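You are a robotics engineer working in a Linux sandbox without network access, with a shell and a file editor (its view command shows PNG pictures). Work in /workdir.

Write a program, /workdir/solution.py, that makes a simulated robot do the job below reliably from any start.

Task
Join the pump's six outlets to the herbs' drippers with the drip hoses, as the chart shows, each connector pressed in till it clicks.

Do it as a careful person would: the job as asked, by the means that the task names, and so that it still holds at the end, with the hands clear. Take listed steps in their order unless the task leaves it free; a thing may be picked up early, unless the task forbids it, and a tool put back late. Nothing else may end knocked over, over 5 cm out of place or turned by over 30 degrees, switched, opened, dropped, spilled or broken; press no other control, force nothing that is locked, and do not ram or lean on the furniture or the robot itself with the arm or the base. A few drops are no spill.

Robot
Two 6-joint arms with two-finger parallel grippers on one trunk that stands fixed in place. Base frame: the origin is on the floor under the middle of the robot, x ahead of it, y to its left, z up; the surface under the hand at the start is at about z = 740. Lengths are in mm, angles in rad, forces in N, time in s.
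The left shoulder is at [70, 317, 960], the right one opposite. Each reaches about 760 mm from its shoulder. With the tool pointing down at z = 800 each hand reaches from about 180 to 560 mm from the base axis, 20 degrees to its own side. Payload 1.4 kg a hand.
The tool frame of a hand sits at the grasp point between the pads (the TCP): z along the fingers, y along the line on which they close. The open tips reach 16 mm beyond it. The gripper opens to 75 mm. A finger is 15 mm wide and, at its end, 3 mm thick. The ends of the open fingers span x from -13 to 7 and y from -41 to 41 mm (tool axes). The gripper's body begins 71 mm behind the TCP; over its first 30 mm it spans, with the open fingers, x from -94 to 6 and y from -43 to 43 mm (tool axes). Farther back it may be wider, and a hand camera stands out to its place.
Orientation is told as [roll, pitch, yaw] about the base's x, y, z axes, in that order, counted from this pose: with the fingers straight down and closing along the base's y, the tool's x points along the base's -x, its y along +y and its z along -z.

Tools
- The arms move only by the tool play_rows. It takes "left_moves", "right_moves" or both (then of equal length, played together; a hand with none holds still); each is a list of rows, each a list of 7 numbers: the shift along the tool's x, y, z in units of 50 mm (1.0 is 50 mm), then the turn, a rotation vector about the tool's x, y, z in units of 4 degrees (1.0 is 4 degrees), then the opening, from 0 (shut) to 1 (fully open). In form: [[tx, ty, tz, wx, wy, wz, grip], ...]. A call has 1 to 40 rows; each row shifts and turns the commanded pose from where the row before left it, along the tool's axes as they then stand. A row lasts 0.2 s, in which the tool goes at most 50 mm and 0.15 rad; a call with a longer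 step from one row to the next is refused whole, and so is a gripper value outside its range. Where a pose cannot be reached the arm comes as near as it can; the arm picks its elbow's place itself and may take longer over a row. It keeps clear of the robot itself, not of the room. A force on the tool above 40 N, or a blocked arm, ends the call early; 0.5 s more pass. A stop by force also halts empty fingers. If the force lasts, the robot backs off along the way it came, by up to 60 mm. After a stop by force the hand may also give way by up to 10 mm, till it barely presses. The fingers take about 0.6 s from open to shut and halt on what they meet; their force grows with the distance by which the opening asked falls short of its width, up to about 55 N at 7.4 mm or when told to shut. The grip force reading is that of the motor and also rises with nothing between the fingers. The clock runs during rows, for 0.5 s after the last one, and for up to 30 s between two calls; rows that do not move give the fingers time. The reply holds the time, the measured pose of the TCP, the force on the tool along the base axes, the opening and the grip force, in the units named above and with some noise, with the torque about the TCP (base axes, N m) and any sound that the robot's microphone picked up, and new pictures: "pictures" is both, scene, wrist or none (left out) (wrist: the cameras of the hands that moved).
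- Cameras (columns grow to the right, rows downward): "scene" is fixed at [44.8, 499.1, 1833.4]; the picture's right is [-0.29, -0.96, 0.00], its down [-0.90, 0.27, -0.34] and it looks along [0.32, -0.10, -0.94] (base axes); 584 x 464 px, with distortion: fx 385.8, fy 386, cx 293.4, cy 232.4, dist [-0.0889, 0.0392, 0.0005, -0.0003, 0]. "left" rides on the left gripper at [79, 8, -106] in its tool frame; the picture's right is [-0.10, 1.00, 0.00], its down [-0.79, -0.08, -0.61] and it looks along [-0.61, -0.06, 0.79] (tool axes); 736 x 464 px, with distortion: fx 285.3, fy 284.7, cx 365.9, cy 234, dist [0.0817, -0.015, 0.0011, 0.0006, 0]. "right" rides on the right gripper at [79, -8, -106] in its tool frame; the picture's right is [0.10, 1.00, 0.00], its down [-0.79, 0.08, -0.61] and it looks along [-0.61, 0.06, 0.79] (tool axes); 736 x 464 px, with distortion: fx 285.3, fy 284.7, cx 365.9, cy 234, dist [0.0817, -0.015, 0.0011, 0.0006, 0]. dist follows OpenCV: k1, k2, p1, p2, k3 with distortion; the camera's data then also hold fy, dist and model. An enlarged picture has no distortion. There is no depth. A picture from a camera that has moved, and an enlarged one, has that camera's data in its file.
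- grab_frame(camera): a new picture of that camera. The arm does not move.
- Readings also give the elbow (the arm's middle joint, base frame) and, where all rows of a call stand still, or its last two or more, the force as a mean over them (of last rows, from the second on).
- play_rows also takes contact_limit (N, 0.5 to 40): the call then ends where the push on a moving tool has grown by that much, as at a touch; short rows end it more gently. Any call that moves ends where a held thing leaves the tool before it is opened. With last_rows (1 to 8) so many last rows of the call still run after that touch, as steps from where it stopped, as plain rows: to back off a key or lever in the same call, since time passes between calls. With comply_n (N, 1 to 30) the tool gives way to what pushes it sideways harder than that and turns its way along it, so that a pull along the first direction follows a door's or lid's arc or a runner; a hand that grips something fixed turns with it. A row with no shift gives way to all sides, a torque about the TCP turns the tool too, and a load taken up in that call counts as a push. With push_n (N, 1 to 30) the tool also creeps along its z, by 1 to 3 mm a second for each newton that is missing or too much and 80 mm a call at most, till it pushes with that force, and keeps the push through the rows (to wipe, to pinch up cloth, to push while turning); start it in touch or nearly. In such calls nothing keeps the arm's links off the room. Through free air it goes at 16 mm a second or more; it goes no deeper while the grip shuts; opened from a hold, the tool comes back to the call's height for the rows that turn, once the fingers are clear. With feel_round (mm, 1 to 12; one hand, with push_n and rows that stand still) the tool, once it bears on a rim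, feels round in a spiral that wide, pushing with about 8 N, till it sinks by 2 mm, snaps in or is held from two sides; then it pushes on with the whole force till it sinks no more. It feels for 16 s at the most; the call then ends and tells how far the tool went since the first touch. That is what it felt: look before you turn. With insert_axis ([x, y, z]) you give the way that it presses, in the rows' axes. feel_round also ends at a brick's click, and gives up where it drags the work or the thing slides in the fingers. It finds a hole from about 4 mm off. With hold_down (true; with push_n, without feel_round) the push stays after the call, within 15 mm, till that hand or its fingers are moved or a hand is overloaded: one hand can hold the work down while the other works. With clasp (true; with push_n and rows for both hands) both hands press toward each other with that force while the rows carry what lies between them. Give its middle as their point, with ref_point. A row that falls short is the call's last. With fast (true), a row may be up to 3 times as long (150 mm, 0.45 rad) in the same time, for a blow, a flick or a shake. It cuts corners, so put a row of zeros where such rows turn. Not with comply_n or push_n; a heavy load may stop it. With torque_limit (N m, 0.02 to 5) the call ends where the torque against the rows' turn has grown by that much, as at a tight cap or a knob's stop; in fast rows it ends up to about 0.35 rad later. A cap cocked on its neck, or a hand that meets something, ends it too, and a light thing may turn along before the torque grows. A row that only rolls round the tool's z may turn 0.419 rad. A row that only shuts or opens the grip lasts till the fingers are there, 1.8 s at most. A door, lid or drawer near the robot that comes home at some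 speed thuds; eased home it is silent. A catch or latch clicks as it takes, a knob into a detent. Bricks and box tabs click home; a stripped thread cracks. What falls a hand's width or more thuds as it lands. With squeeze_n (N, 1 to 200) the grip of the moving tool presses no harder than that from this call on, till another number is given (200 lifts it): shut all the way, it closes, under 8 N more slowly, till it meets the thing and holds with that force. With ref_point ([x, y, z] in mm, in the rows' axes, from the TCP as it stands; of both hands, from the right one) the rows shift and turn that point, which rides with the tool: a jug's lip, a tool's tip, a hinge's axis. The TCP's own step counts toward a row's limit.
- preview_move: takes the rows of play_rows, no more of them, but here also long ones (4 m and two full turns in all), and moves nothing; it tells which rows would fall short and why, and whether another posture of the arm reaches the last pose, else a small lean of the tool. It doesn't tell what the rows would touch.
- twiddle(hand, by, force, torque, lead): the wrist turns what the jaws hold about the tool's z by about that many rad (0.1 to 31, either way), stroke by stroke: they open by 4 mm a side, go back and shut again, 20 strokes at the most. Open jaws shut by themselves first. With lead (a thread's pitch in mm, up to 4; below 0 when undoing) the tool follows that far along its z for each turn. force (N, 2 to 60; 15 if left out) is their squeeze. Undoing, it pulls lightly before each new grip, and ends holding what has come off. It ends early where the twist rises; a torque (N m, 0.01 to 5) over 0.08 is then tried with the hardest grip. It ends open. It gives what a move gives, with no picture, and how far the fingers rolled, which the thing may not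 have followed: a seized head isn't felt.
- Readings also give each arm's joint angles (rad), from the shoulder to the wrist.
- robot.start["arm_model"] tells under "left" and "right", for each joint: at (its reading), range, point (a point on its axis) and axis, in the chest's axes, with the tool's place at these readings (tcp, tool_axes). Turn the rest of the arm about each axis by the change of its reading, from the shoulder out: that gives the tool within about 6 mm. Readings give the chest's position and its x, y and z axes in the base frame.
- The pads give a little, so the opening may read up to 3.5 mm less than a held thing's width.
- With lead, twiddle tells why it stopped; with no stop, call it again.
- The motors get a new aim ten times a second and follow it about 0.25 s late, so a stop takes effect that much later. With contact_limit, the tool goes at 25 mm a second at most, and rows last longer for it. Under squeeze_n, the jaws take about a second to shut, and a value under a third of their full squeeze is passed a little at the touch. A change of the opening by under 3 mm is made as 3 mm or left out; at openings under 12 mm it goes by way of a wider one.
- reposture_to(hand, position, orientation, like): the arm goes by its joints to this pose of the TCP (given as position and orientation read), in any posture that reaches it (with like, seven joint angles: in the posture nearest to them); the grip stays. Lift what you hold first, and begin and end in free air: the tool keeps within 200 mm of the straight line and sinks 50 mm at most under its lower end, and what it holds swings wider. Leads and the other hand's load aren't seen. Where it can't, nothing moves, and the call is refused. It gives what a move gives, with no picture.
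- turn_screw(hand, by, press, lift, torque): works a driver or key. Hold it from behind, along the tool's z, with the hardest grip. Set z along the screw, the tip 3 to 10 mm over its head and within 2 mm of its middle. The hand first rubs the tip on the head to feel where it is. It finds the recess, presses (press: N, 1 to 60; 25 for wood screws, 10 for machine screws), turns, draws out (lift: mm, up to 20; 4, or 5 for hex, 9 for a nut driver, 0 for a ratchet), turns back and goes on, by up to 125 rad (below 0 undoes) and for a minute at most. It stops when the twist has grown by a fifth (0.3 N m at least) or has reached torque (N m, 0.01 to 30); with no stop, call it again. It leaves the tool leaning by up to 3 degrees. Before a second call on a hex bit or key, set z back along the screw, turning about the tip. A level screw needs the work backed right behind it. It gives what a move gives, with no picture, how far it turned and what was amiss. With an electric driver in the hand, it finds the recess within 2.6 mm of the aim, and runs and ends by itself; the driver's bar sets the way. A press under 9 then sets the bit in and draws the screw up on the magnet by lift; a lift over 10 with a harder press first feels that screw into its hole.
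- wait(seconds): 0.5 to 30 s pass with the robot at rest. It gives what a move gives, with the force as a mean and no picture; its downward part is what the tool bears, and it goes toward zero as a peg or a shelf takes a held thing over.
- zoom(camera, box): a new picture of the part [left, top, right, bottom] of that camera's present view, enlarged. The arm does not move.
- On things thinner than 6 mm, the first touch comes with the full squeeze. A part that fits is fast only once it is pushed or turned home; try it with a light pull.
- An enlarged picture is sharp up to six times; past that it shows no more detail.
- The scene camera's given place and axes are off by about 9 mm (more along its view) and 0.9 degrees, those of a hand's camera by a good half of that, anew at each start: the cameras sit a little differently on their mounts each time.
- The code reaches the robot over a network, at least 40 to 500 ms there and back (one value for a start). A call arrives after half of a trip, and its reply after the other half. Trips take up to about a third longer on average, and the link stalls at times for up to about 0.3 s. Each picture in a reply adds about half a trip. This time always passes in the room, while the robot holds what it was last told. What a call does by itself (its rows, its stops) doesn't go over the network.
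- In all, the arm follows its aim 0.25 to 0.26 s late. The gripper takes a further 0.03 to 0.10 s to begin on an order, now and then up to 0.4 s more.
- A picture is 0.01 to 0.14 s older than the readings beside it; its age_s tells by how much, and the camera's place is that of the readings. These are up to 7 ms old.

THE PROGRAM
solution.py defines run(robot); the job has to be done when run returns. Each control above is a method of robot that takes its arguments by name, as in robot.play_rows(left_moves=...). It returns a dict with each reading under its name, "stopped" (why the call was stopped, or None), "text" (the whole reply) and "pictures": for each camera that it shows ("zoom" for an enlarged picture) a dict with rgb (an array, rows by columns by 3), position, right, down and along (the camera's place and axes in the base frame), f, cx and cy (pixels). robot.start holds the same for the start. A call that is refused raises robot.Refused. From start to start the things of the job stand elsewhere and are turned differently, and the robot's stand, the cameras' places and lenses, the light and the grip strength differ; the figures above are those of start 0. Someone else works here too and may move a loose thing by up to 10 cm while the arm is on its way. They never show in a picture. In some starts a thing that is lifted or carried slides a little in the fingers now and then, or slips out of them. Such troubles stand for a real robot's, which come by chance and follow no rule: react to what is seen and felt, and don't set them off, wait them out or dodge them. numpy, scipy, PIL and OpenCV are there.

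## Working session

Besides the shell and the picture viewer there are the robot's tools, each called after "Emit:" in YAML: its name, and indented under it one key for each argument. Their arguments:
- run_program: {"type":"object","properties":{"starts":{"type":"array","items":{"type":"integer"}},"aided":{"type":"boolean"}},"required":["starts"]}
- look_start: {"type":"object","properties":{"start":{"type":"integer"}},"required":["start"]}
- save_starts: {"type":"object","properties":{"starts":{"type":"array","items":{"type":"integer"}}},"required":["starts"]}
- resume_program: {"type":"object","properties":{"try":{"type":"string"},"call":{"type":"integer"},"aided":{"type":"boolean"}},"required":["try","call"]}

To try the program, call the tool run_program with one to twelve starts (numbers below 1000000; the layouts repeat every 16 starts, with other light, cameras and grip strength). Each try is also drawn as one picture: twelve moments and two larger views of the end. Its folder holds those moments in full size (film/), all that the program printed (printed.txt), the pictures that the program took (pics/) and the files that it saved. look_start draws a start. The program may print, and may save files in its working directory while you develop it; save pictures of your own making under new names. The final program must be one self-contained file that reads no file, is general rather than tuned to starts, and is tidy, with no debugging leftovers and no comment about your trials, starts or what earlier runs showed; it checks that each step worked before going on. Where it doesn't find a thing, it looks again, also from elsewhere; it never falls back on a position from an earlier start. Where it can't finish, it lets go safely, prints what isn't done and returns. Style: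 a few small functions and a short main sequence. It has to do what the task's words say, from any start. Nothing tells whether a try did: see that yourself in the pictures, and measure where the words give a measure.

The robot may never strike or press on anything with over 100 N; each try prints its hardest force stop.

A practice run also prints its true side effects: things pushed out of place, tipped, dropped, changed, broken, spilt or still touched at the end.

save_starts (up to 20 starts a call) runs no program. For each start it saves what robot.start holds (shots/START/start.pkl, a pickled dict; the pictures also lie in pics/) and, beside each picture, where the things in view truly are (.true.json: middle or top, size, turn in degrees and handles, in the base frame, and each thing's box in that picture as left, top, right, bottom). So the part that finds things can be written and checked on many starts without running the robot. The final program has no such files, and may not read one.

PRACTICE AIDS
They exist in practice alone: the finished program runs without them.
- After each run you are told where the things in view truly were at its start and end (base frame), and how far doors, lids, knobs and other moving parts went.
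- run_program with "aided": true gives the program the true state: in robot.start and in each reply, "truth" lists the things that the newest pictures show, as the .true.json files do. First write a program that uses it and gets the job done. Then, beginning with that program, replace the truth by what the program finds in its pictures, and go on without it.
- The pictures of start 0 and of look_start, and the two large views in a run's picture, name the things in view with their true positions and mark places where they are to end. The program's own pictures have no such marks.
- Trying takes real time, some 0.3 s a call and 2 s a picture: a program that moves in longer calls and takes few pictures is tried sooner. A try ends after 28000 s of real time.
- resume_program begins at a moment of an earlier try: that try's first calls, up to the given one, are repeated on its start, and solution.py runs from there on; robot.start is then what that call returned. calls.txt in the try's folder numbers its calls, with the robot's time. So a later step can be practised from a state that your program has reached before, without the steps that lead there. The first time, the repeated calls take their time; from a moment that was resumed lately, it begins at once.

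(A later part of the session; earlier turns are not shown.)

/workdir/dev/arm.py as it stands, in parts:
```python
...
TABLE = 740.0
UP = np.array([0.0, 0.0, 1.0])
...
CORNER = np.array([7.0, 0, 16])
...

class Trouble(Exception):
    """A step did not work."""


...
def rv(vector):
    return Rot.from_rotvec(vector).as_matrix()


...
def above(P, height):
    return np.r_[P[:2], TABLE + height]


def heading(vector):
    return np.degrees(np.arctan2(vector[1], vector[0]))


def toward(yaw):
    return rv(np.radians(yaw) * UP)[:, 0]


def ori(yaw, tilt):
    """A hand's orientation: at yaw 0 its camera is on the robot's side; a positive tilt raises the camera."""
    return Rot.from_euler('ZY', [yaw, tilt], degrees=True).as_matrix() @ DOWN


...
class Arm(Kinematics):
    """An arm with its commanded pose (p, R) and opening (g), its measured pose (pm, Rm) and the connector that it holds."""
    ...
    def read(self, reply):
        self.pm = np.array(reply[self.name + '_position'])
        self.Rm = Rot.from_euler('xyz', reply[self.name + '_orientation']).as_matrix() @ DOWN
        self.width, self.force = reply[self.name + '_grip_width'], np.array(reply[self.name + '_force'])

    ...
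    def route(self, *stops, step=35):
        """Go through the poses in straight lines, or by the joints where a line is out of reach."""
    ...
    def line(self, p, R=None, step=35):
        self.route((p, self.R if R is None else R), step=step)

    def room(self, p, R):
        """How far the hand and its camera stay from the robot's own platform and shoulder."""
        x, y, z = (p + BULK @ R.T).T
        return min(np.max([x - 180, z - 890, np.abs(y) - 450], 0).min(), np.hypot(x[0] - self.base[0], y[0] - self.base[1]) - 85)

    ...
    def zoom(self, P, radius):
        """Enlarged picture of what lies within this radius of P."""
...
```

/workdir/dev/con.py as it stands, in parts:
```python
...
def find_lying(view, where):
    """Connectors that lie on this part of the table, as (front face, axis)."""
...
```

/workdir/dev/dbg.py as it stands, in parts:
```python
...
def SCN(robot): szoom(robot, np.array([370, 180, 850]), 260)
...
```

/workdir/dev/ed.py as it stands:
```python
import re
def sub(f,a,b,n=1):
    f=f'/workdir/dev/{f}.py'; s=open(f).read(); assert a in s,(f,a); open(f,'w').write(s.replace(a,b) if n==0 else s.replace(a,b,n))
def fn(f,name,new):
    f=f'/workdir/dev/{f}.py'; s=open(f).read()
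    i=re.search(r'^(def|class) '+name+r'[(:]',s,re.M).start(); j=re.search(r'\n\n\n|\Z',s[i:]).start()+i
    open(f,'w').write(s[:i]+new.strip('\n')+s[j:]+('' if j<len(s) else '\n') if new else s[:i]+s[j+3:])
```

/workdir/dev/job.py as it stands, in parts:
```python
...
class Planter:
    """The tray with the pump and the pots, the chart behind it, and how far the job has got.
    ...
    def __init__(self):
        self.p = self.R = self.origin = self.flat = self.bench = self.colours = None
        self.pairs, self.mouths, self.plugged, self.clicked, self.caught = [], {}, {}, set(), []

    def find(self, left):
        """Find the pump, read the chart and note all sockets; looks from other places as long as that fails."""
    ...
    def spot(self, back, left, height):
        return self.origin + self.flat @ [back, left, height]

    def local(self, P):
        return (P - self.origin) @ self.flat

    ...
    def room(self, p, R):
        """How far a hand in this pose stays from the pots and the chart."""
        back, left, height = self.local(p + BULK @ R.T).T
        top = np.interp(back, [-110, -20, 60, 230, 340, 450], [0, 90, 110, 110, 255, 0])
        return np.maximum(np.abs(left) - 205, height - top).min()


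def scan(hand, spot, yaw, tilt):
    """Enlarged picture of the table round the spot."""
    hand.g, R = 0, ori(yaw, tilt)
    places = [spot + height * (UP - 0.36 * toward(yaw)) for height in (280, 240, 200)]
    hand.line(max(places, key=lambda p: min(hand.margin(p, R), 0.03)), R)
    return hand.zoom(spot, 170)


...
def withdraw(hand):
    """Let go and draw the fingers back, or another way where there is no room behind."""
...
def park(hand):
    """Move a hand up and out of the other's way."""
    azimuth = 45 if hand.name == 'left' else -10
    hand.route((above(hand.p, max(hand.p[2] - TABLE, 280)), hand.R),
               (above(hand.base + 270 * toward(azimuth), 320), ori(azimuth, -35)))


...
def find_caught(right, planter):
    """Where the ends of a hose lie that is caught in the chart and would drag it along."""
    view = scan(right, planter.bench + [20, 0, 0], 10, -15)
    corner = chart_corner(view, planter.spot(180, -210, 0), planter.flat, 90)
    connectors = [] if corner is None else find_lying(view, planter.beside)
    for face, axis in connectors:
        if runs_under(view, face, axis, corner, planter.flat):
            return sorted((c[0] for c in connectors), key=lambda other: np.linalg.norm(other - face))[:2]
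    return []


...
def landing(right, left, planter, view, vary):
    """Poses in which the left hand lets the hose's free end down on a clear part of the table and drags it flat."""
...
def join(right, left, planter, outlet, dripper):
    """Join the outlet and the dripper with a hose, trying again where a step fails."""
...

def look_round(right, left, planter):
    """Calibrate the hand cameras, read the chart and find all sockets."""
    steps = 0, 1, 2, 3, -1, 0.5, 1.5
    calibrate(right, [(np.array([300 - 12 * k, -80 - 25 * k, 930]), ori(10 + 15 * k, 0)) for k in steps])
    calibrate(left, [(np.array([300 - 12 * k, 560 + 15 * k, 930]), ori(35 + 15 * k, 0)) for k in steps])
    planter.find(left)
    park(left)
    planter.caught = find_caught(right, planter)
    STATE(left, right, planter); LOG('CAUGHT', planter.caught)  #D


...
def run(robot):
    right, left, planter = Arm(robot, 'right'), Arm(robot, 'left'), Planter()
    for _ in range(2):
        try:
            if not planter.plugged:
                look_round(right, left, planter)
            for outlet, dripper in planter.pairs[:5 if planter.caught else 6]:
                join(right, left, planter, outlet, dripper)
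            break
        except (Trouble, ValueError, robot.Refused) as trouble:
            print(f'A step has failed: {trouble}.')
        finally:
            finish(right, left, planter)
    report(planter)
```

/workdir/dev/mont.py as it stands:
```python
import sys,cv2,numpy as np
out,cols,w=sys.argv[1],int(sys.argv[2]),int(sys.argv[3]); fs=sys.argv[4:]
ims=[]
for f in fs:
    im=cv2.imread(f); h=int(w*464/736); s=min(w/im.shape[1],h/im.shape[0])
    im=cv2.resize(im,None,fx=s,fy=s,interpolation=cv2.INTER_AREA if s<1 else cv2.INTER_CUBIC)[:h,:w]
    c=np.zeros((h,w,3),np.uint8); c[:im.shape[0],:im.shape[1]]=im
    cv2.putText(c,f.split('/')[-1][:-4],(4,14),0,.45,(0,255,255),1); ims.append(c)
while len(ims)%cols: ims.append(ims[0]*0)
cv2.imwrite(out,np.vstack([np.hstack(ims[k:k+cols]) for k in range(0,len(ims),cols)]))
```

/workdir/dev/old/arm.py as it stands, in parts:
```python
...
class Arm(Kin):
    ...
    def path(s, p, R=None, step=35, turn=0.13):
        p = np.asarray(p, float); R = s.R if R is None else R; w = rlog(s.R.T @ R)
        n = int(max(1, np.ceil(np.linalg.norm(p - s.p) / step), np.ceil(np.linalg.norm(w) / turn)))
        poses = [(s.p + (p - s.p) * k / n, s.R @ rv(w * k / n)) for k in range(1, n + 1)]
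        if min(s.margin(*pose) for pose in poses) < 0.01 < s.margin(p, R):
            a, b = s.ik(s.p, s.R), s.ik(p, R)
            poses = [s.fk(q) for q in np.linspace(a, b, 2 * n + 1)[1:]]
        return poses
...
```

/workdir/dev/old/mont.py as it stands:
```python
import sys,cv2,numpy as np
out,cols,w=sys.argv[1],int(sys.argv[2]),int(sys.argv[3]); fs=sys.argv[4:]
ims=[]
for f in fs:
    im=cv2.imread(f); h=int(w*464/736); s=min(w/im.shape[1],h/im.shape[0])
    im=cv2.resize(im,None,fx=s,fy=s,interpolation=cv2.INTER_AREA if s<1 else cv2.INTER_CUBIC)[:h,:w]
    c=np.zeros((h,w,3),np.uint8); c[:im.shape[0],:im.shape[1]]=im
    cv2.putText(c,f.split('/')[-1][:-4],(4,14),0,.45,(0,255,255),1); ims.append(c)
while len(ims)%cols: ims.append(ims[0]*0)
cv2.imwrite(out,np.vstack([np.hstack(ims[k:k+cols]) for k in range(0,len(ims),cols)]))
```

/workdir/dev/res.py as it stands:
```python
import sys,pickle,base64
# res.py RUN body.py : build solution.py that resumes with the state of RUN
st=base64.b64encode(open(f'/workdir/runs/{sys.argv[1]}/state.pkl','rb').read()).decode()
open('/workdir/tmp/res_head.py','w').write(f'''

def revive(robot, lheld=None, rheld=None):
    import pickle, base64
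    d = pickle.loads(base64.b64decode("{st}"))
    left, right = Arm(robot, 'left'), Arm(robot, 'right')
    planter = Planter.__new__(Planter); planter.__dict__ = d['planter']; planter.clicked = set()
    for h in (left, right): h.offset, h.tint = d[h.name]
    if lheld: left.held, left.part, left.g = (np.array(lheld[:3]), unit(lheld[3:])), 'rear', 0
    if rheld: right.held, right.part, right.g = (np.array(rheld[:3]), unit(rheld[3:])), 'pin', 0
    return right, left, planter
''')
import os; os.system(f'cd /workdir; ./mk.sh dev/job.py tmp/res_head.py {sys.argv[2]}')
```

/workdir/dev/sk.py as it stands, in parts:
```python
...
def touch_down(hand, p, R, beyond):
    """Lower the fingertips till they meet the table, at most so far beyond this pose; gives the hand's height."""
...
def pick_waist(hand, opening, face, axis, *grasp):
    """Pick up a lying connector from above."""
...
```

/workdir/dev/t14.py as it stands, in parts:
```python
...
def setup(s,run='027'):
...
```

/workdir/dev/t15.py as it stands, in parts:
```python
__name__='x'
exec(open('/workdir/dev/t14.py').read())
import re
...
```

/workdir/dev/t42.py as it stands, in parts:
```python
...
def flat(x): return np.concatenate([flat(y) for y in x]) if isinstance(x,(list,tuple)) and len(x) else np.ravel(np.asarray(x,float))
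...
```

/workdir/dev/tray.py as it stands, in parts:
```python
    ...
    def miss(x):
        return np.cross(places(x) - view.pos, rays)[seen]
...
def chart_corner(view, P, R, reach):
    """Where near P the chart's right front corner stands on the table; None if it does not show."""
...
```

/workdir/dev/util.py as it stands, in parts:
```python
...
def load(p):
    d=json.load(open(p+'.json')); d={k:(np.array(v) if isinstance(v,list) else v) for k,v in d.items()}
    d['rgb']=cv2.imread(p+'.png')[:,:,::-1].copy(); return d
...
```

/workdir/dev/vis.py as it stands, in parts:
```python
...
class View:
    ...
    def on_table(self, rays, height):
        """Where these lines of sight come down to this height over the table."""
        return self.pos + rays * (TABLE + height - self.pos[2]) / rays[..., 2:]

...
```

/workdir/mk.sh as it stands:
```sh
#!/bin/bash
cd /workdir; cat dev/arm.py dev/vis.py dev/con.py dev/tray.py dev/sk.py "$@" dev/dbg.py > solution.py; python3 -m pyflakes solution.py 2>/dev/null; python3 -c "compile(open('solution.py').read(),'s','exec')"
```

View /workdir/tmp/m.jpg

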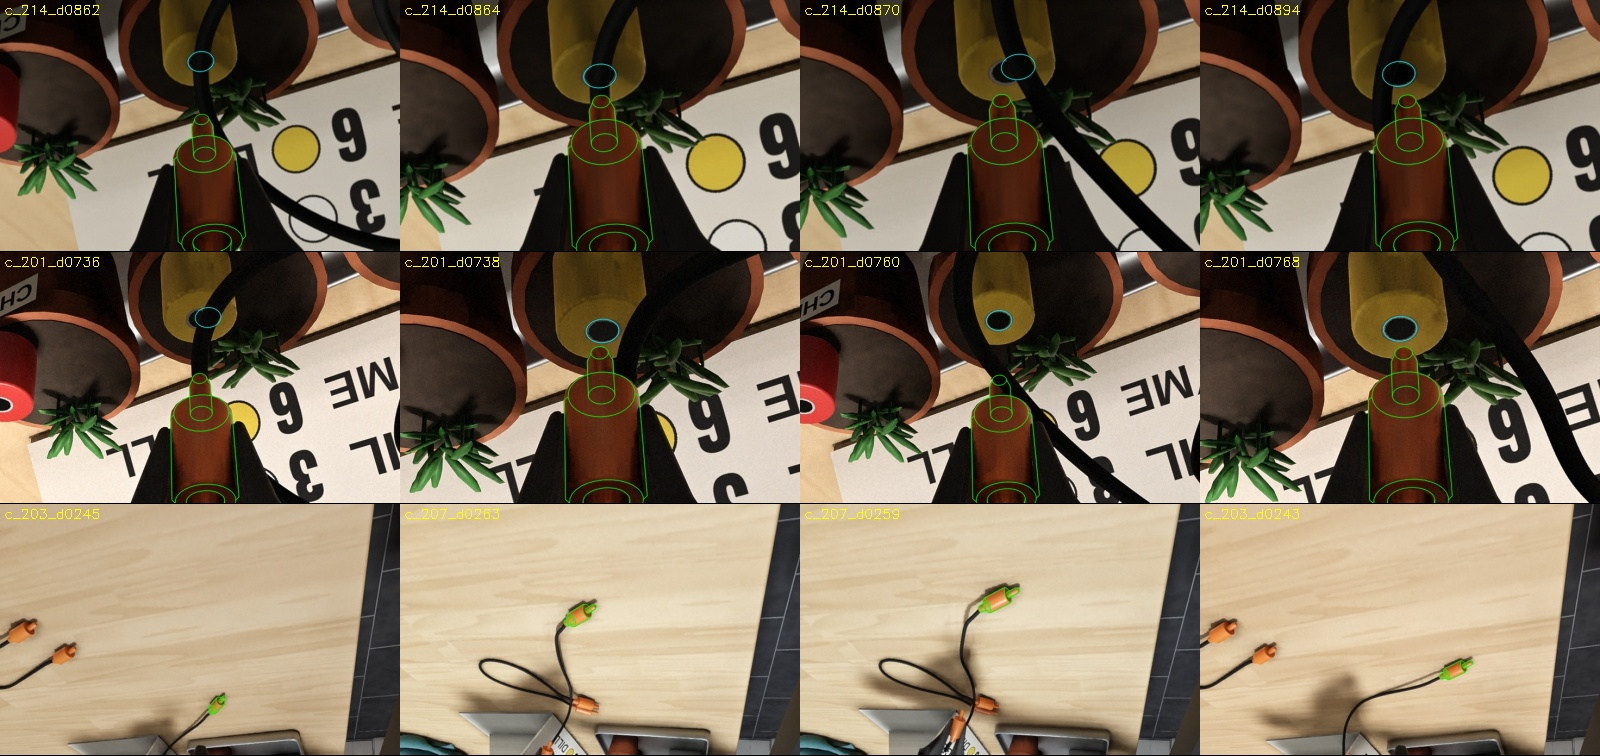

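```bash
cd /workdir && cat > dev/t43.py <<'E'
import re,glob,sys,pickle,numpy as np,collections
def nums(s): return [float(x) for x in re.findall(r'-?\d+\.\d*(?:e-?\d+)?',s)]
res=collections.defaultdict(list); miss=collections.Counter()
for d in sorted(sum((glob.glob(f'/workdir/runs/{r}_start*') for r in sys.argv[1:]),[])):
    try: M=pickle.load(open(d+'/state.pkl','rb'))['planter']['mouths']
    except FileNotFoundError: continue
    sc=collections.defaultdict(list)
    for l in open(d+'/log.txt',errors='ignore'):
        if re.match(r'\[\d+\] socket',l):
            x=nums(l); k=min(M,key=lambda k:np.linalg.norm(M[k][0]-x[:3])); sc[int(k)].append(x[-1])
        if 'poke missed' in l: miss[int(k)]+=1
    for k,v in sc.items(): res[k].append((d.split('start')[1],v))
for k in sorted(res):
    print(k,len(res[k]),'miss',miss[k],[(s,' '.join(f'{x*100:.0f}' for x in v[:8])) for s,v in res[k] if len(v)>2 or v[0]<0.68])
E
python3 dev/t43.py 042 043 045
```

```text
0 34 miss 10 []
1 35 miss 4 []
2 33 miss 7 []
3 31 miss 24 []
4 33 miss 4 []
5 31 miss 6 [('46', '71 58 62')]
6 35 miss 5 []
7 34 miss 4 []
8 33 miss 5 [('33', '57 54 87'), ('38', '75 69 56 56'), ('39', '56 50 83'), ('42', '65 65 62'), ('47', '44 44 69'), ('200', '58 54 86')]
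9 33 miss 14 [('208', '52 50 95')]
10 32 miss 13 [('33', '46 41 98'), ('36', '54 42 97'), ('37', '39 45 44 41 44 40 44 45'), ('38', '61 50 51 53'), ('53', '51 36 96'), ('201', '45 52 52 42 50 39 45 45'), ('205', '67 89'), ('212', '47 41 38 51'), ('214', '55 57 60 42 56 56 48 47')]
11 31 miss 10 [('33', '54 52 86'), ('36', '73 70 82'), ('40', '66 64 81'), ('48', '74 64 84'), ('61', '73 68 88'), ('203', '62 59 91'), ('206', '68 56 84'), ('209', '68 61 84'), ('212', '70 64 81')]
```

```bash
cd /workdir && cat > tmp/p50.py <<'E'
import sys; sys.path.insert(0,'/workdir/dev')
from ed import *
sub('job',"""        top = np.interp(back, [-110, -20, 60, 230, 340, 450], [0, 90, 110, 110, 255, 0])
        return np.maximum(np.abs(left) - 205, height - top).min()
""","""        pots = np.maximum(np.abs(left) - 205, height - np.interp(back, [-110, -20, 60, 150, 230], [0, 90, 110, 110, 0]))
        back, left = back - self.corner[0], left - self.corner[1]
        chart = np.maximum(np.abs(left - 205) - 205, height - np.interp(back, [-30, 160, 270], [0, 255, 0]))
        return min(pots.min(), chart.min())
""")
sub('job',"""= [], {}, {}, set(), []
""","""= [], {}, {}, set(), []
        self.corner = np.array([180, -210, 0])
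""")
sub('job',"""    corner = chart_corner(view, planter.spot(180, -210, 0), planter.flat, 90)
    connectors = [] if corner is None else find_lying(view, planter.beside)
""","""    corner = chart_corner(view, planter.spot(*planter.corner), planter.flat, 90)
    if corner is None:
        return []
    planter.corner, connectors = planter.local(corner), find_lying(view, planter.beside)
""")
sub('job','"""Where the ends of a hose lie that is caught in the chart and would drag it along."""','''"""Note where the chart's corner stands; gives the ends of a hose that is caught in the chart and would drag it along."""''')
sub('job',"""            for outlet, dripper in planter.pairs[:5 if planter.caught else 6]:
                join(right, left, planter, outlet, dripper)""","""            for pot in ORDER[:5 if planter.caught else 6]:
                join(right, left, planter, *planter.pairs[pot])""")
sub('arm',"""

class Trouble""","""
# The order in which the pots, counted from the left, get their hoses: a joined hose tends to fall across the next pot.
ORDER = 0, 2, 1, 4, 3, 5


class Trouble"""[0:])
E
python3 tmp/p50.py; grep -n -B3 -A5 "^ORDER" dev/arm.py; cat > dev/t44.py <<'E'
import sys; sys.argv=sys.argv[:1]
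exec(open('/workdir/dev/t15.py').read())
LOG=lambda *a:0; litter=lambda *a:0; chance=lambda s:0
for s in (200,201,202,203,204,205,206,207,208,209,212,214):
    L,R,pl=setup(s,'045'); x=nums([l for l in open(f'/workdir/runs/045_start{s}/log.txt',errors='ignore') if '] corner' in l][0]); true=pl.local(np.add(x[:3],x[3:6]))
    o=[]
    for c in (np.array([180,-205,0]),true):
        pl.corner=c; P=landing(R,L,pl,None,0); pl.corner=true; yaw=heading(-P[-1][1][:,0])
        o.append(((P[-4][0]-45*toward(yaw))[:2].round(),round(yaw),[round(pl.room(*p)) for p in P[-3:]]))
    print(s,true[:2].round(),*o)
E
python3 dev/t44.py | sed 's/array//g'
```

```text
38-SOCKETS = np.array([(0, 100 - 40 * k, 0) for k in range(6)] + [(73.5, 165 - 66 * k, 21.5) for k in range(6)])
39-
40-# The order in which the pots, counted from the left, get their hoses: a joined hose tends to fall across the next pot.
41:ORDER = 0, 2, 1, 4, 3, 5
42-
43-
44-class Trouble(Exception):
45-    """A step did not work."""
46-
200 [ 190. -265.] (([ 330., -141.]), 55, [39, 22, 15]) (([ 315., -141.]), 55, [49, 36, 27])
201 [ 213. -191.] (([330., -94.]), 55, [72, 52, 74]) (([330., -94.]), 55, [72, 52, 74])
202 [ 175. -172.] (([ 324., -199.]), 55, [64, 43, 22]) (([ 324., -199.]), 55, [64, 43, 22])
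203 [ 161. -244.] (([ 317., -160.]), 55, [68, 48, 27]) (([ 317., -160.]), 55, [68, 48, 27])
204 [ 195. -203.] (([ 325., -209.]), 55, [66, 46, 26]) (([ 325., -209.]), 55, [66, 46, 26])
205 [ 218. -208.] (([ 330., -149.]), 55, [71, 51, 32]) (([ 330., -149.]), 55, [71, 51, 32])
206 [ 193. -184.] (([ 330., -148.]), 55, [63, 42, 28]) (([ 330., -148.]), 55, [63, 42, 28])
207 [ 180. -286.] (([ 330., -167.]), 55, [34, 26, 18]) (([ 330., -167.]), 55, [34, 26, 18])
208 [ 179. -256.] (([ 330., -157.]), 55, [43, 21, -1]) (([ 315., -157.]), 55, [45, 26, 19])
209 [ 127. -247.] (([ 355., -238.]), 65, [52, 30, 19]) (([ 355., -238.]), 65, [52, 30, 19])
212 [ 169. -267.] (([ 326., -142.]), 55, [54, 36, 25]) (([ 326., -142.]), 55, [54, 36, 25])
214 [ 192. -227.] (([ 330., -103.]), 55, [60, 55, 39]) (([ 330., -103.]), 55, [60, 55, 39])
```

```bash
cd /workdir && python3 - <<'E'
import sys; sys.path.insert(0,'/workdir/dev')
from ed import *
sub('arm',"\n\n# The order in which","\n# The order in which")
E
ls -d runs/03[2-8]*; ls runs/038*/pics runs/037*/pics | tr '\n' ' ' | sed 's/[^ ]*json//g'; cat dev/e18.py; cat dev/e19.py; cut -c1-170 runs/037*/log.txt | grep -av truth | tail -42
```

```text
runs/032_start3
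runs/033_start3
runs/034_start3
runs/035_start3
runs/036_start3
runs/037_start3
runs/038_start2
runs/037_start3/pics:  112_left.png  113_right.png  116_zoom.png  119_zoom.png  123_zoom.png  126_zoom.png  129_zoom.png  132_zoom.png  136_zoom.png  139_zoom.png  140_zoom.png  141_scene.png  142_zoom.png  runs/038_start2/pics:  050_left.png  051_right.png  054_zoom.png  057_zoom.png  059_zoom.png  061_zoom.png  064_zoom.png 

def run(robot):
    right, left, planter = revive(robot, None, (-6.4, -1.2, 14, 0.89, 0, -0.45))
    left.g = 0
    out = -planter.flat[:, 1]
    right.p, right.R = np.array([543., -237.3, 780.]), ori(80, -50)
    c = np.array([525., 50, 740])
    for k in range(16):
        right.line(right.p + 8 * out - 1.0 * UP * (k < 10))
        if k % 2: left.zoom(c, 60); LOG(left.force)
        if -right.force @ out > 24: break
    left.zoom(c, 60); SCN(robot)


def run(robot):
    right, left, planter = revive(robot)
    park(left)
    view = scan(right, planter.bench + [20, 0, 0], 10)
    c = chart_corner(view, planter.spot(180, -210, 0), planter.flat, 90)
    right.line(c + [-60, -40, 110], ori(30, -15))
    c = chart_corner(right.zoom(c, 100), c, planter.flat, 70)
    for yaw, off in ((20, (-25, -25, 45)), (90, (-20, -25, 45)), (120, (-10, -35, 45))):
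        right.line(c + off, ori(yaw, -40))
        right.zoom(c, 35)
[3] R t 111.9 1 cmd [ 543.4 -245.3  779. ] err [-3.1 11.3  4.3] [2.8 0.4 0.8] F [-5.3  8.1  0.1] w 3.4  
[4] R t 112.8 1 cmd [ 543.9 -253.3  778. ] err [-3.9 13.2  4.7] [3.2 0.4 0.8] F [-2.9  9.1  0. ] w 3.4  
[5] [-2.  -2.6  0.6]
[6] R t 114.0 1 cmd [ 544.3 -261.3  777. ] err [-4.1 14.3  6.2] [3.7 0.6 0.9] F [-2.9  8.8 -0.2] w 3.4  
[7] R t 114.8 1 cmd [ 544.7 -269.3  776. ] err [-3.7 16.3  6.7] [4.1 0.6 0.9] F [ 0.8  8.5 -1.6] w 3.4  
[8] [-2.  -2.6  0.6]
[9] R t 116.0 1 cmd [ 545.1 -277.2  775. ] err [-4.2 18.4  7.3] [4.6 0.5 0.7] F [ 0.8 11.  -1.4] w 3.4  
[10] R t 116.9 1 cmd [ 545.6 -285.2  774. ] err [-5.  19.4  8.8] [5.1 0.7 0.9] F [-4.  11.7 -0.2] w 3.4  
[11] [-2.  -2.6  0.6]
[12] R t 118.0 1 cmd [ 546.  -293.2  773. ] err [-4.5 21.7  8.1] [5.4 0.9 0.8] F [-2.2 12.3  1.2] w 3.4  
[13] R t 118.8 1 cmd [ 546.4 -301.2  772. ] err [-4.1 23.6  8.5] [5.9 1.1 0.7] F [-1.6 14.6 -0.8] w 3.4  
[14] [-2.  -2.6  0.6]
[15] R t 120.0 1 cmd [ 546.9 -309.2  771. ] err [-4.5 25.4  9.8] [6.5 1.2 0.7] F [-3.9 15.9  0.1] w 3.4  
[16] R t 120.9 1 cmd [ 547.3 -317.2  770. ] err [-5.6 27.5 10.4] [6.8 1.3 0.5] F [-2.6 16.3 -0.9] w 3.4  
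[17] [-2.  -2.6  0.6]
[18] R t 122.0 1 cmd [ 547.7 -325.2  770. ] err [-5.9 28.8 11.3] [7.3 1.5 0.4] F [-3.1 17.6 -1.2] w 3.4  
[19] R t 122.9 1 cmd [ 548.1 -333.2  770. ] err [-6.2 31.3 13.3] [7.8 1.7 0.4] F [-2.4 19.2 -0.9] w 3.4  
[20] [-2.  -2.6  0.6]
[21] R t 124.0 1 cmd [ 548.6 -341.2  770. ] err [-5.8 33.  13.9] [8.1 1.9 0.2] F [-3.  19.  -0.9] w 3.4  
[22] R t 124.8 1 cmd [ 549.  -349.1  770. ] err [-5.6 34.5 14.3] [ 8.5  2.1 -0.1] F [-3.2 20.6 -0.5] w 3.4  
[23] [-2.  -2.6  0.6]
[24] R t 125.9 1 cmd [ 549.4 -357.1  770. ] err [-5.2 36.7 15.3] [ 9.   2.4 -0.1] F [-4.  23.3  0. ] w 3.4  
[25] R t 126.8 1 cmd [ 549.8 -365.1  770. ] err [-6.1 39.  16.6] [ 9.3  2.5 -0.3] F [-2.7 22.8 -1. ] w 3.4  
[26] [-2.  -2.6  0.6]
```

```bash
cd /workdir && python3 dev/mont.py tmp/m.jpg 3 540 runs/038_start2/pics/{054,057,059,061,064}_zoom.png runs/037_start3/pics/{116,139,140}_zoom.png $(ls runs/033_start3/pics/*zoom.png | head -1)
```

```text
(no output)
```

View /workdir/tmp/m.jpg

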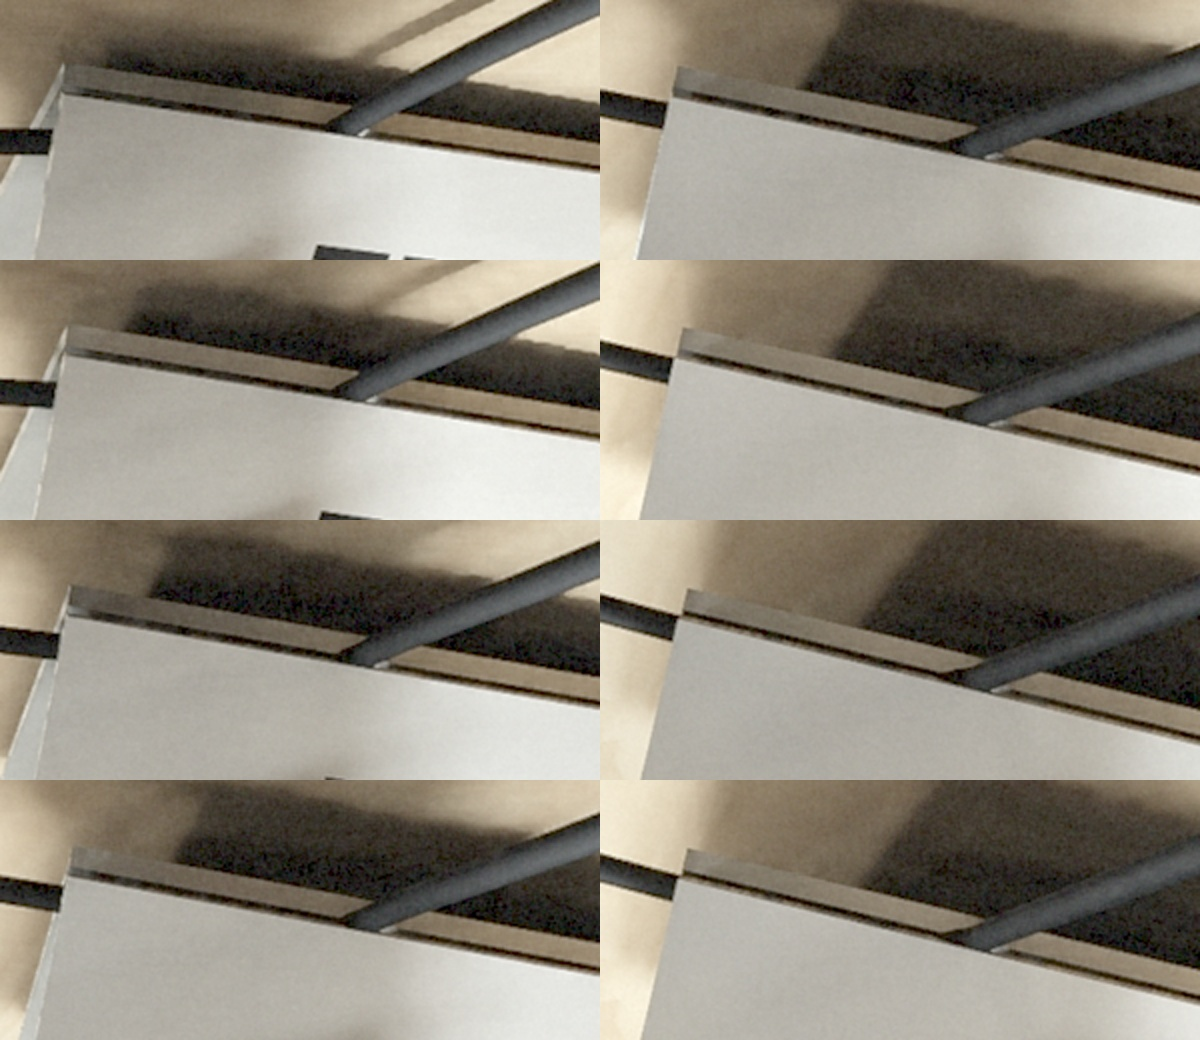

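```bash
cd /workdir && python3 - <<'E'
import cv2,numpy as np
ims=[cv2.imread(f'runs/037_start3/pics/{n}_zoom.png') for n in (119,123,126,129,132,136,139,140)]
out=[cv2.resize(np.uint8(255*(im[130:260,220:520]/255)**0.5),None,fx=2,fy=2,interpolation=cv2.INTER_CUBIC) for im in ims]
cv2.imwrite('tmp/m.jpg',np.hstack([np.vstack(out[:4]),np.vstack(out[4:])]))
E
cat dev/e17.py
```

```text
def run(robot):
    right, left, planter = revive(robot)
    park(left)
    view = scan(right, planter.bench + [20, 0, 0], 10)
    corner = chart_corner(view, planter.spot(180, -210, 0), planter.flat, 90)
    cs = sorted(find_lying(view), key=lambda c: np.linalg.norm(c[0] - corner))[:2]
    face, axis = min(cs, key=lambda c: c[0][1])
    corner = view.pos + (corner - view.pos) * (view.pos[2] - face[2] + 7) / (view.pos[2] - TABLE)
    pick_pin(right, face, axis, -32)
    corner = corner - face + right.to_base(*right.held)[0] - [12, 0, 0]
    out = -planter.flat[:, 1]
    R = ori(80, -50)
    right.line(above(corner + 170 * out, 40), R, step=20)
    left.g = 0
    yaw = heading(planter.flat[:, 0])
    c = planter.spot(180, -220, 0)
    left.line(c + planter.flat @ [-10, 0, 130], ori(yaw, -15))
    c = chart_corner(left.zoom(c, 90), c, planter.flat, 60)
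    for L in range(180, 330, 10):
        right.line(above(corner + L * out, 40), R)
        k = chart_corner(left.zoom(c, 60), c, planter.flat, 30)
        if np.linalg.norm(k - c) > 3: break
    c = k
    S = ori(yaw + 15, -50)
    left.route(*((c + planter.flat @ at - S @ CORNER, S) for at in ((10, -25, 130), (40, -25, 100), (30, -20, 28))), step=15)
    left.zoom(c, 60); SCN(robot)
    for L in range(L, L + 130, 8):
        right.line(above(corner + L * out, 40), R, step=8)
        if L % 24 < 8: left.zoom(c, 60)
        if -right.force @ out > 24: break
    left.zoom(c, 60); SCN(robot)
```

View /workdir/tmp/m.jpg

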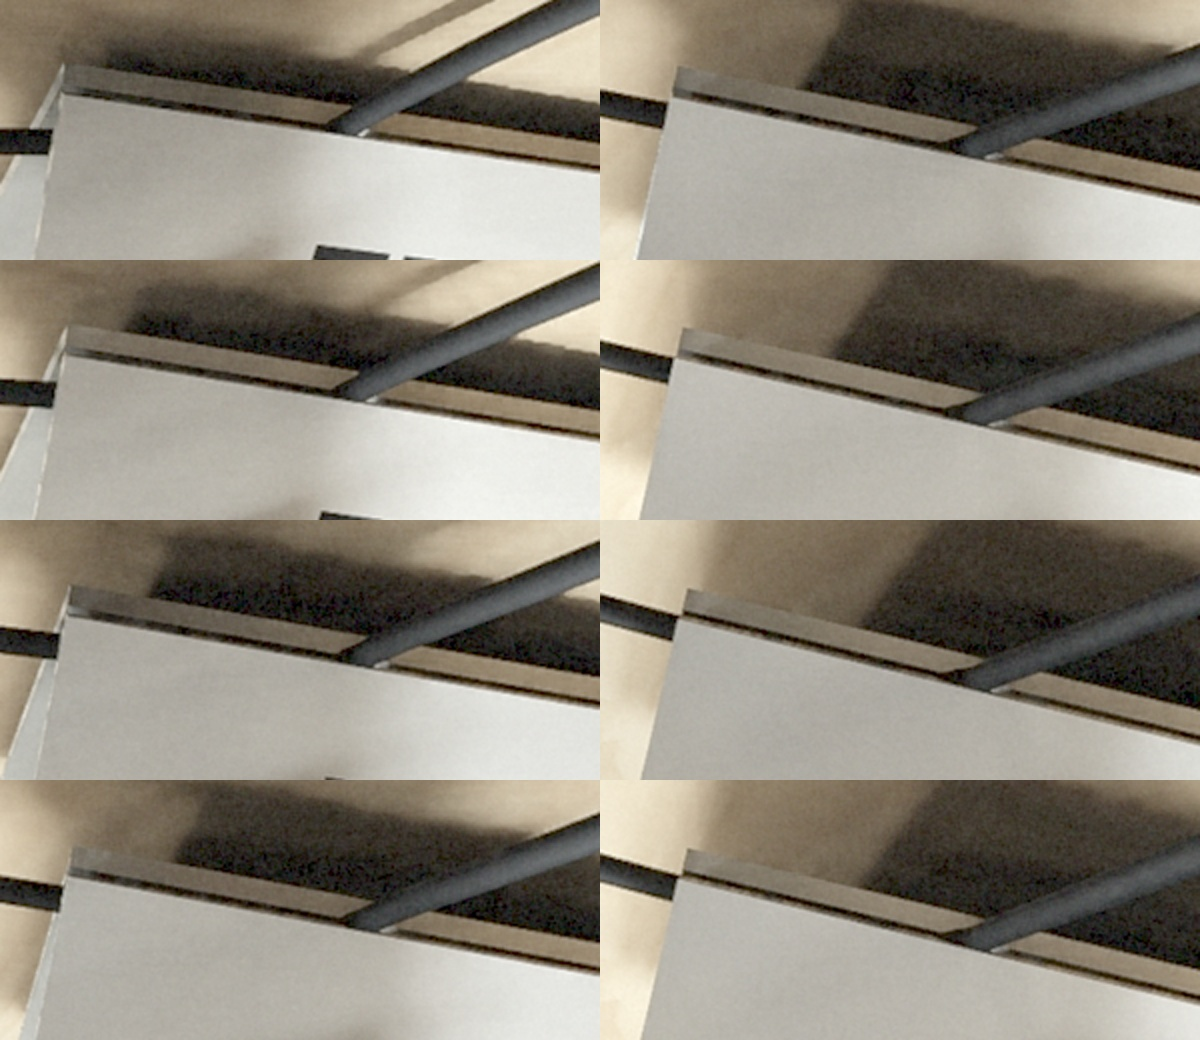

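```bash
cd /workdir && tail -3 runs/037_start3/calls.txt; cat > tmp/e.py <<'E'


def run(robot):
    right, left, planter = revive(robot, None, (-6.4, -1.2, 14, 0.89, 0, -0.45))
    left.g = 0
    out = -planter.flat[:, 1]
    right.p, right.R = np.array([549.8, -365.1, 770.]), ori(80, -50)
    c = np.array([525., 50, 740])
    right.take_up_drift = lambda: None
    p0, R0 = right.p, right.R
    def swing(a): return c + rv(np.radians(a) * UP) @ (p0 - c), R0
    try:
        for k in range(3):
            right.route(*[swing(a) for a in (-10, -20, -10, 0, 8, 0) * 3], step=20)
            left.zoom(c, 60)
        robot.wait(seconds=30)
        left.zoom(c, 60)
        for k in range(3):
            right.route(*[(p0 + d * out, R0) for d in (-70, 10) * 5], step=40)
            left.zoom(c, 60)
    except Trouble as t:
        LOG('TROUBLE', t)
    left.zoom(c, 60); SCN(robot)
E
python3 dev/res.py 031_start3 tmp/e.py
```

```text
118 127.2 s zoom
119 127.5 s grab_frame
120 127.7 s zoom
```

Emit:
resume_program:
  try: "037_start3"
  call: 116
  aided: true

```text
start 3: the program ran to its end; ended at 159 s after 12 calls; force stops 0; side effects: none; picture: runs/046_start3/film.png
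truly, at the start (base frame, mm): drip hose middle [426.0, -112.0, 742.0]; hose connector middle [342.0, -157.0, 747.0], turned 104.0 degrees; hose connector middle [331.0, -118.0, 747.0], turned -72.0 degrees; drip hose middle [427.0, 619.0, 744.0]; hose connector middle [386.0, 705.0, 747.0], turned 11.0 degrees; hose connector middle [424.0, 715.0, 747.0], turned 15.0 degrees; drip hose middle [482.0, 613.0, 742.0]; hose connector middle [460.0, 706.0, 747.0], turned -2.0 degrees; hose connector middle [500.0, 706.0, 747.0], turned -177.0 degrees; drip hose middle [556.0, 624.0, 742.0]; hose connector middle [534.0, 716.0, 747.0], turned -1.0 degrees; hose connector middle [574.0, 717.0, 747.0], turned -176.0 degrees; drip hose middle [547.0, 64.0, 745.0]; hose connector middle [475.0, 3.0, 747.0], turned -60.0 degrees; hose connector middle [454.0, 37.0, 747.0], turned 123.0 degrees; drip hose middle [590.0, -178.0, 742.0]
truly, at the end (base frame, mm): drip hose middle [426.0, -112.0, 742.0]; hose connector middle [342.0, -157.0, 747.0], turned 104.0 degrees; hose connector middle [331.0, -118.0, 747.0], turned -72.0 degrees; drip hose middle [427.0, 619.0, 744.0]; hose connector middle [386.0, 705.0, 747.0], turned 11.0 degrees; hose connector middle [424.0, 715.0, 747.0], turned 15.0 degrees; drip hose middle [482.0, 613.0, 742.0]; hose connector middle [460.0, 706.0, 747.0], turned -2.0 degrees; hose connector middle [500.0, 706.0, 747.0], turned -177.0 degrees; drip hose middle [556.0, 624.0, 742.0]; hose connector middle [534.0, 716.0, 747.0], turned -1.0 degrees; hose connector middle [574.0, 717.0, 747.0], turned -176.0 degrees; drip hose middle [556.0, -91.0, 745.0]; hose connector middle [517.0, -249.0, 748.0], turned 94.0 degrees; hose connector middle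 [488.0, 41.0, 748.0], turned 85.0 degrees; drip hose middle [590.0, -177.0, 743.0]
```

```bash
cd /workdir; grep -av truth runs/046_start3/log.txt | cut -c1-250; python3 dev/mont.py tmp/m.jpg 3 480 $(ls runs/046_start3/pics/*zoom.png)
```

```text
[3] R t 136.3 40 cmd [ 588.2 -360.1  770. ] err [-12.6  28.2   7.8] [7.7 3.5 0.1] F [-0.2 11.2 -2. ] w 3.6  
[4] R t 142.2 26 cmd [ 549.8 -365.1  770. ] err [-4.4 30.  13.3] [ 7.3  2.5 -0.4] F [-3.8 18.   0.5] w 3.6  
[6] R t 151.2 40 cmd [ 588.2 -360.1  770. ] err [-5.5 23.4 11.4] [6.8 1.8 0.2] F [-6.  13.6  1.7] w 3.4  
[7] R t 157.1 26 cmd [ 549.8 -365.1  770. ] err [-4.3 26.6 10.4] [ 6.9  2.3 -0.6] F [ 5.8  9.1 -2.7] w 2.9  
[9] R t 158.6 40 cmd [ 588.2 -360.1  770. ] err [-62.3   1.8   4.5] [ 4.3  6.9 -0.4] F [-4.2  1.7  0.9] w 0.0 stopped in row 3 (right hand): the held thing left the tool; the commanded pose is now the measured one 
[9] TROUBLE a connector slipped from the right hand
```

View /workdir/tmp/m.jpg

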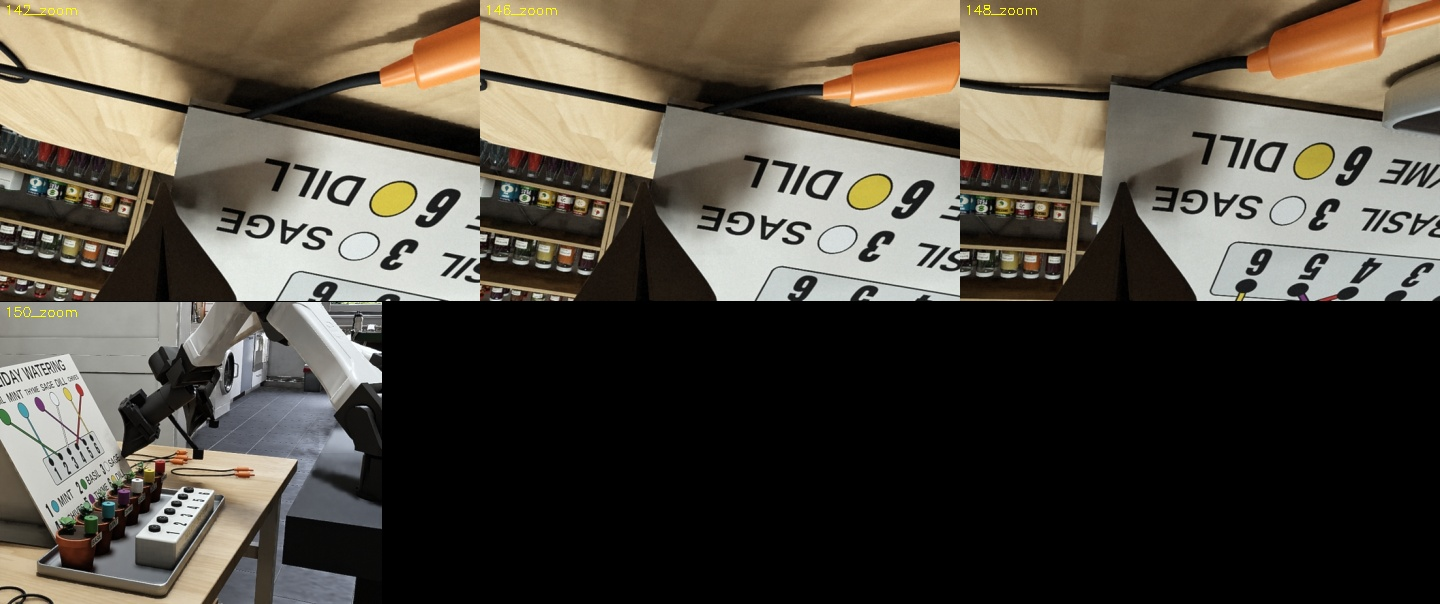

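```bash
cd /workdir; cat > tmp/p51.py <<'E'
import sys; sys.path.insert(0,'/workdir/dev')
from ed import *
sub('job',"def look_round(",'''def watch_chart(left, planter, corner, reach):
    """The left camera's picture of the chart's corner, and where the corner stands."""
    view = left.zoom(corner, 30 + reach)
    corner = chart_corner(view, corner, planter.flat, reach)
    if corner is None:
        raise Trouble("the chart's corner is not to be seen")
    return view, corner


def steady_chart(left, planter, view, corner):
    """Set the left fingers against the chart's right edge, just behind and above its corner."""
    def pose(*place):
        return corner + planter.flat @ place - R @ CORNER, R
    R = ori(heading(planter.flat[:, 0]) + 15, -46)
    left.route(pose(10, -25, 130), pose(45, -25, 100), step=15)
    floor = touch_down(left, *pose(45, -25, 25), 45) + R[2] @ CORNER
    corner = view.on_table(corner - view.pos, floor - TABLE)
    left.route(pose(40, -25, 20), pose(30, -20, 20), pose(30, 0, 20), step=5)


def work_loose(right, left, planter):
    """Rock the held hose sideways out of the chart's foot under a moderate pull, while the left hand steadies the chart."""
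    def pose(swing):
        way = toward(heading(planter.flat[:, 0]) - 90 + swing)
        return above(planter.spot(*planter.corner) + length * way, 35), ori(80, -45)
    length, left.g = 170, 0
    right.line(*pose(0), step=20)
    left.route(*((planter.spot(*planter.corner + [-10, 0, height]), ori(heading(planter.flat[:, 0]), -15)) for height in (260, 130)))
    _, rest = watch_chart(left, planter, planter.spot(*planter.corner), 60)
    for length in range(180, 330, 10):
        right.line(*pose(0))
        view, corner = watch_chart(left, planter, rest, 30)
        if np.linalg.norm(corner - rest) > 3:
            break
    steady_chart(left, planter, view, corner)
    SCN(left.robot)  #D
    was_taut = False
    for _ in range(45):
        lag = (right.pm - right.p) @ planter.flat[:, 1]
        LOG('loose', length, lag, left.force); left.zoom(corner, 70)  #D
        if was_taut and lag < 4:
            return
        was_taut |= lag > 12
        length += np.clip(1.5 * (22 - lag), -10, 25)
        right.route(*map(pose, (0, -10, -20, -10, 0, 8, 0) if was_taut else (0,)), step=20)
    raise Trouble('a hose does not come out of the chart')


def free_caught(right, left, planter):
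    """Take the caught hose by the end that comes from behind the chart and get it out."""
    park(left)
    connectors = find_lying(scan(right, planter.caught[1], 10, -15), lambda P: np.linalg.norm(P - planter.caught[1]) < 90)
    pick_waist(right, 28, *min(connectors, key=lambda c: planter.local(c[0])[1]), -32, -1, 12)
    try:
        work_loose(right, left, planter)
    finally:
        with suppress(Trouble):
            right.line(right.pm + 6 * (right.pm - right.p) * [1, 1, 0] - 10 * UP)
        for hand in (right, left):
            withdraw(hand)
            park(hand)
    planter.caught = find_caught(right, planter)
    SCN(left.robot); LOG('CAUGHT', planter.caught, planter.corner)  #D


def look_round(''')
sub('job',"""            for pot in ORDER[:5 if planter.caught else 6]:
                join(""","""            for pot in ORDER:
                if planter.caught and pot == ORDER[-1]:
                    free_caught(right, left, planter)
                join(""")
E
python3 tmp/p51.py; cat > tmp/e.py <<'E'


def run(robot):
    robot = robot
    right, left, planter = Arm(robot, 'right'), Arm(robot, 'left'), Planter()
    look_round(right, left, planter)
    free_caught(right, left, planter)
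E
./mk.sh dev/job.py tmp/e.py
```

```text
(no output)
```

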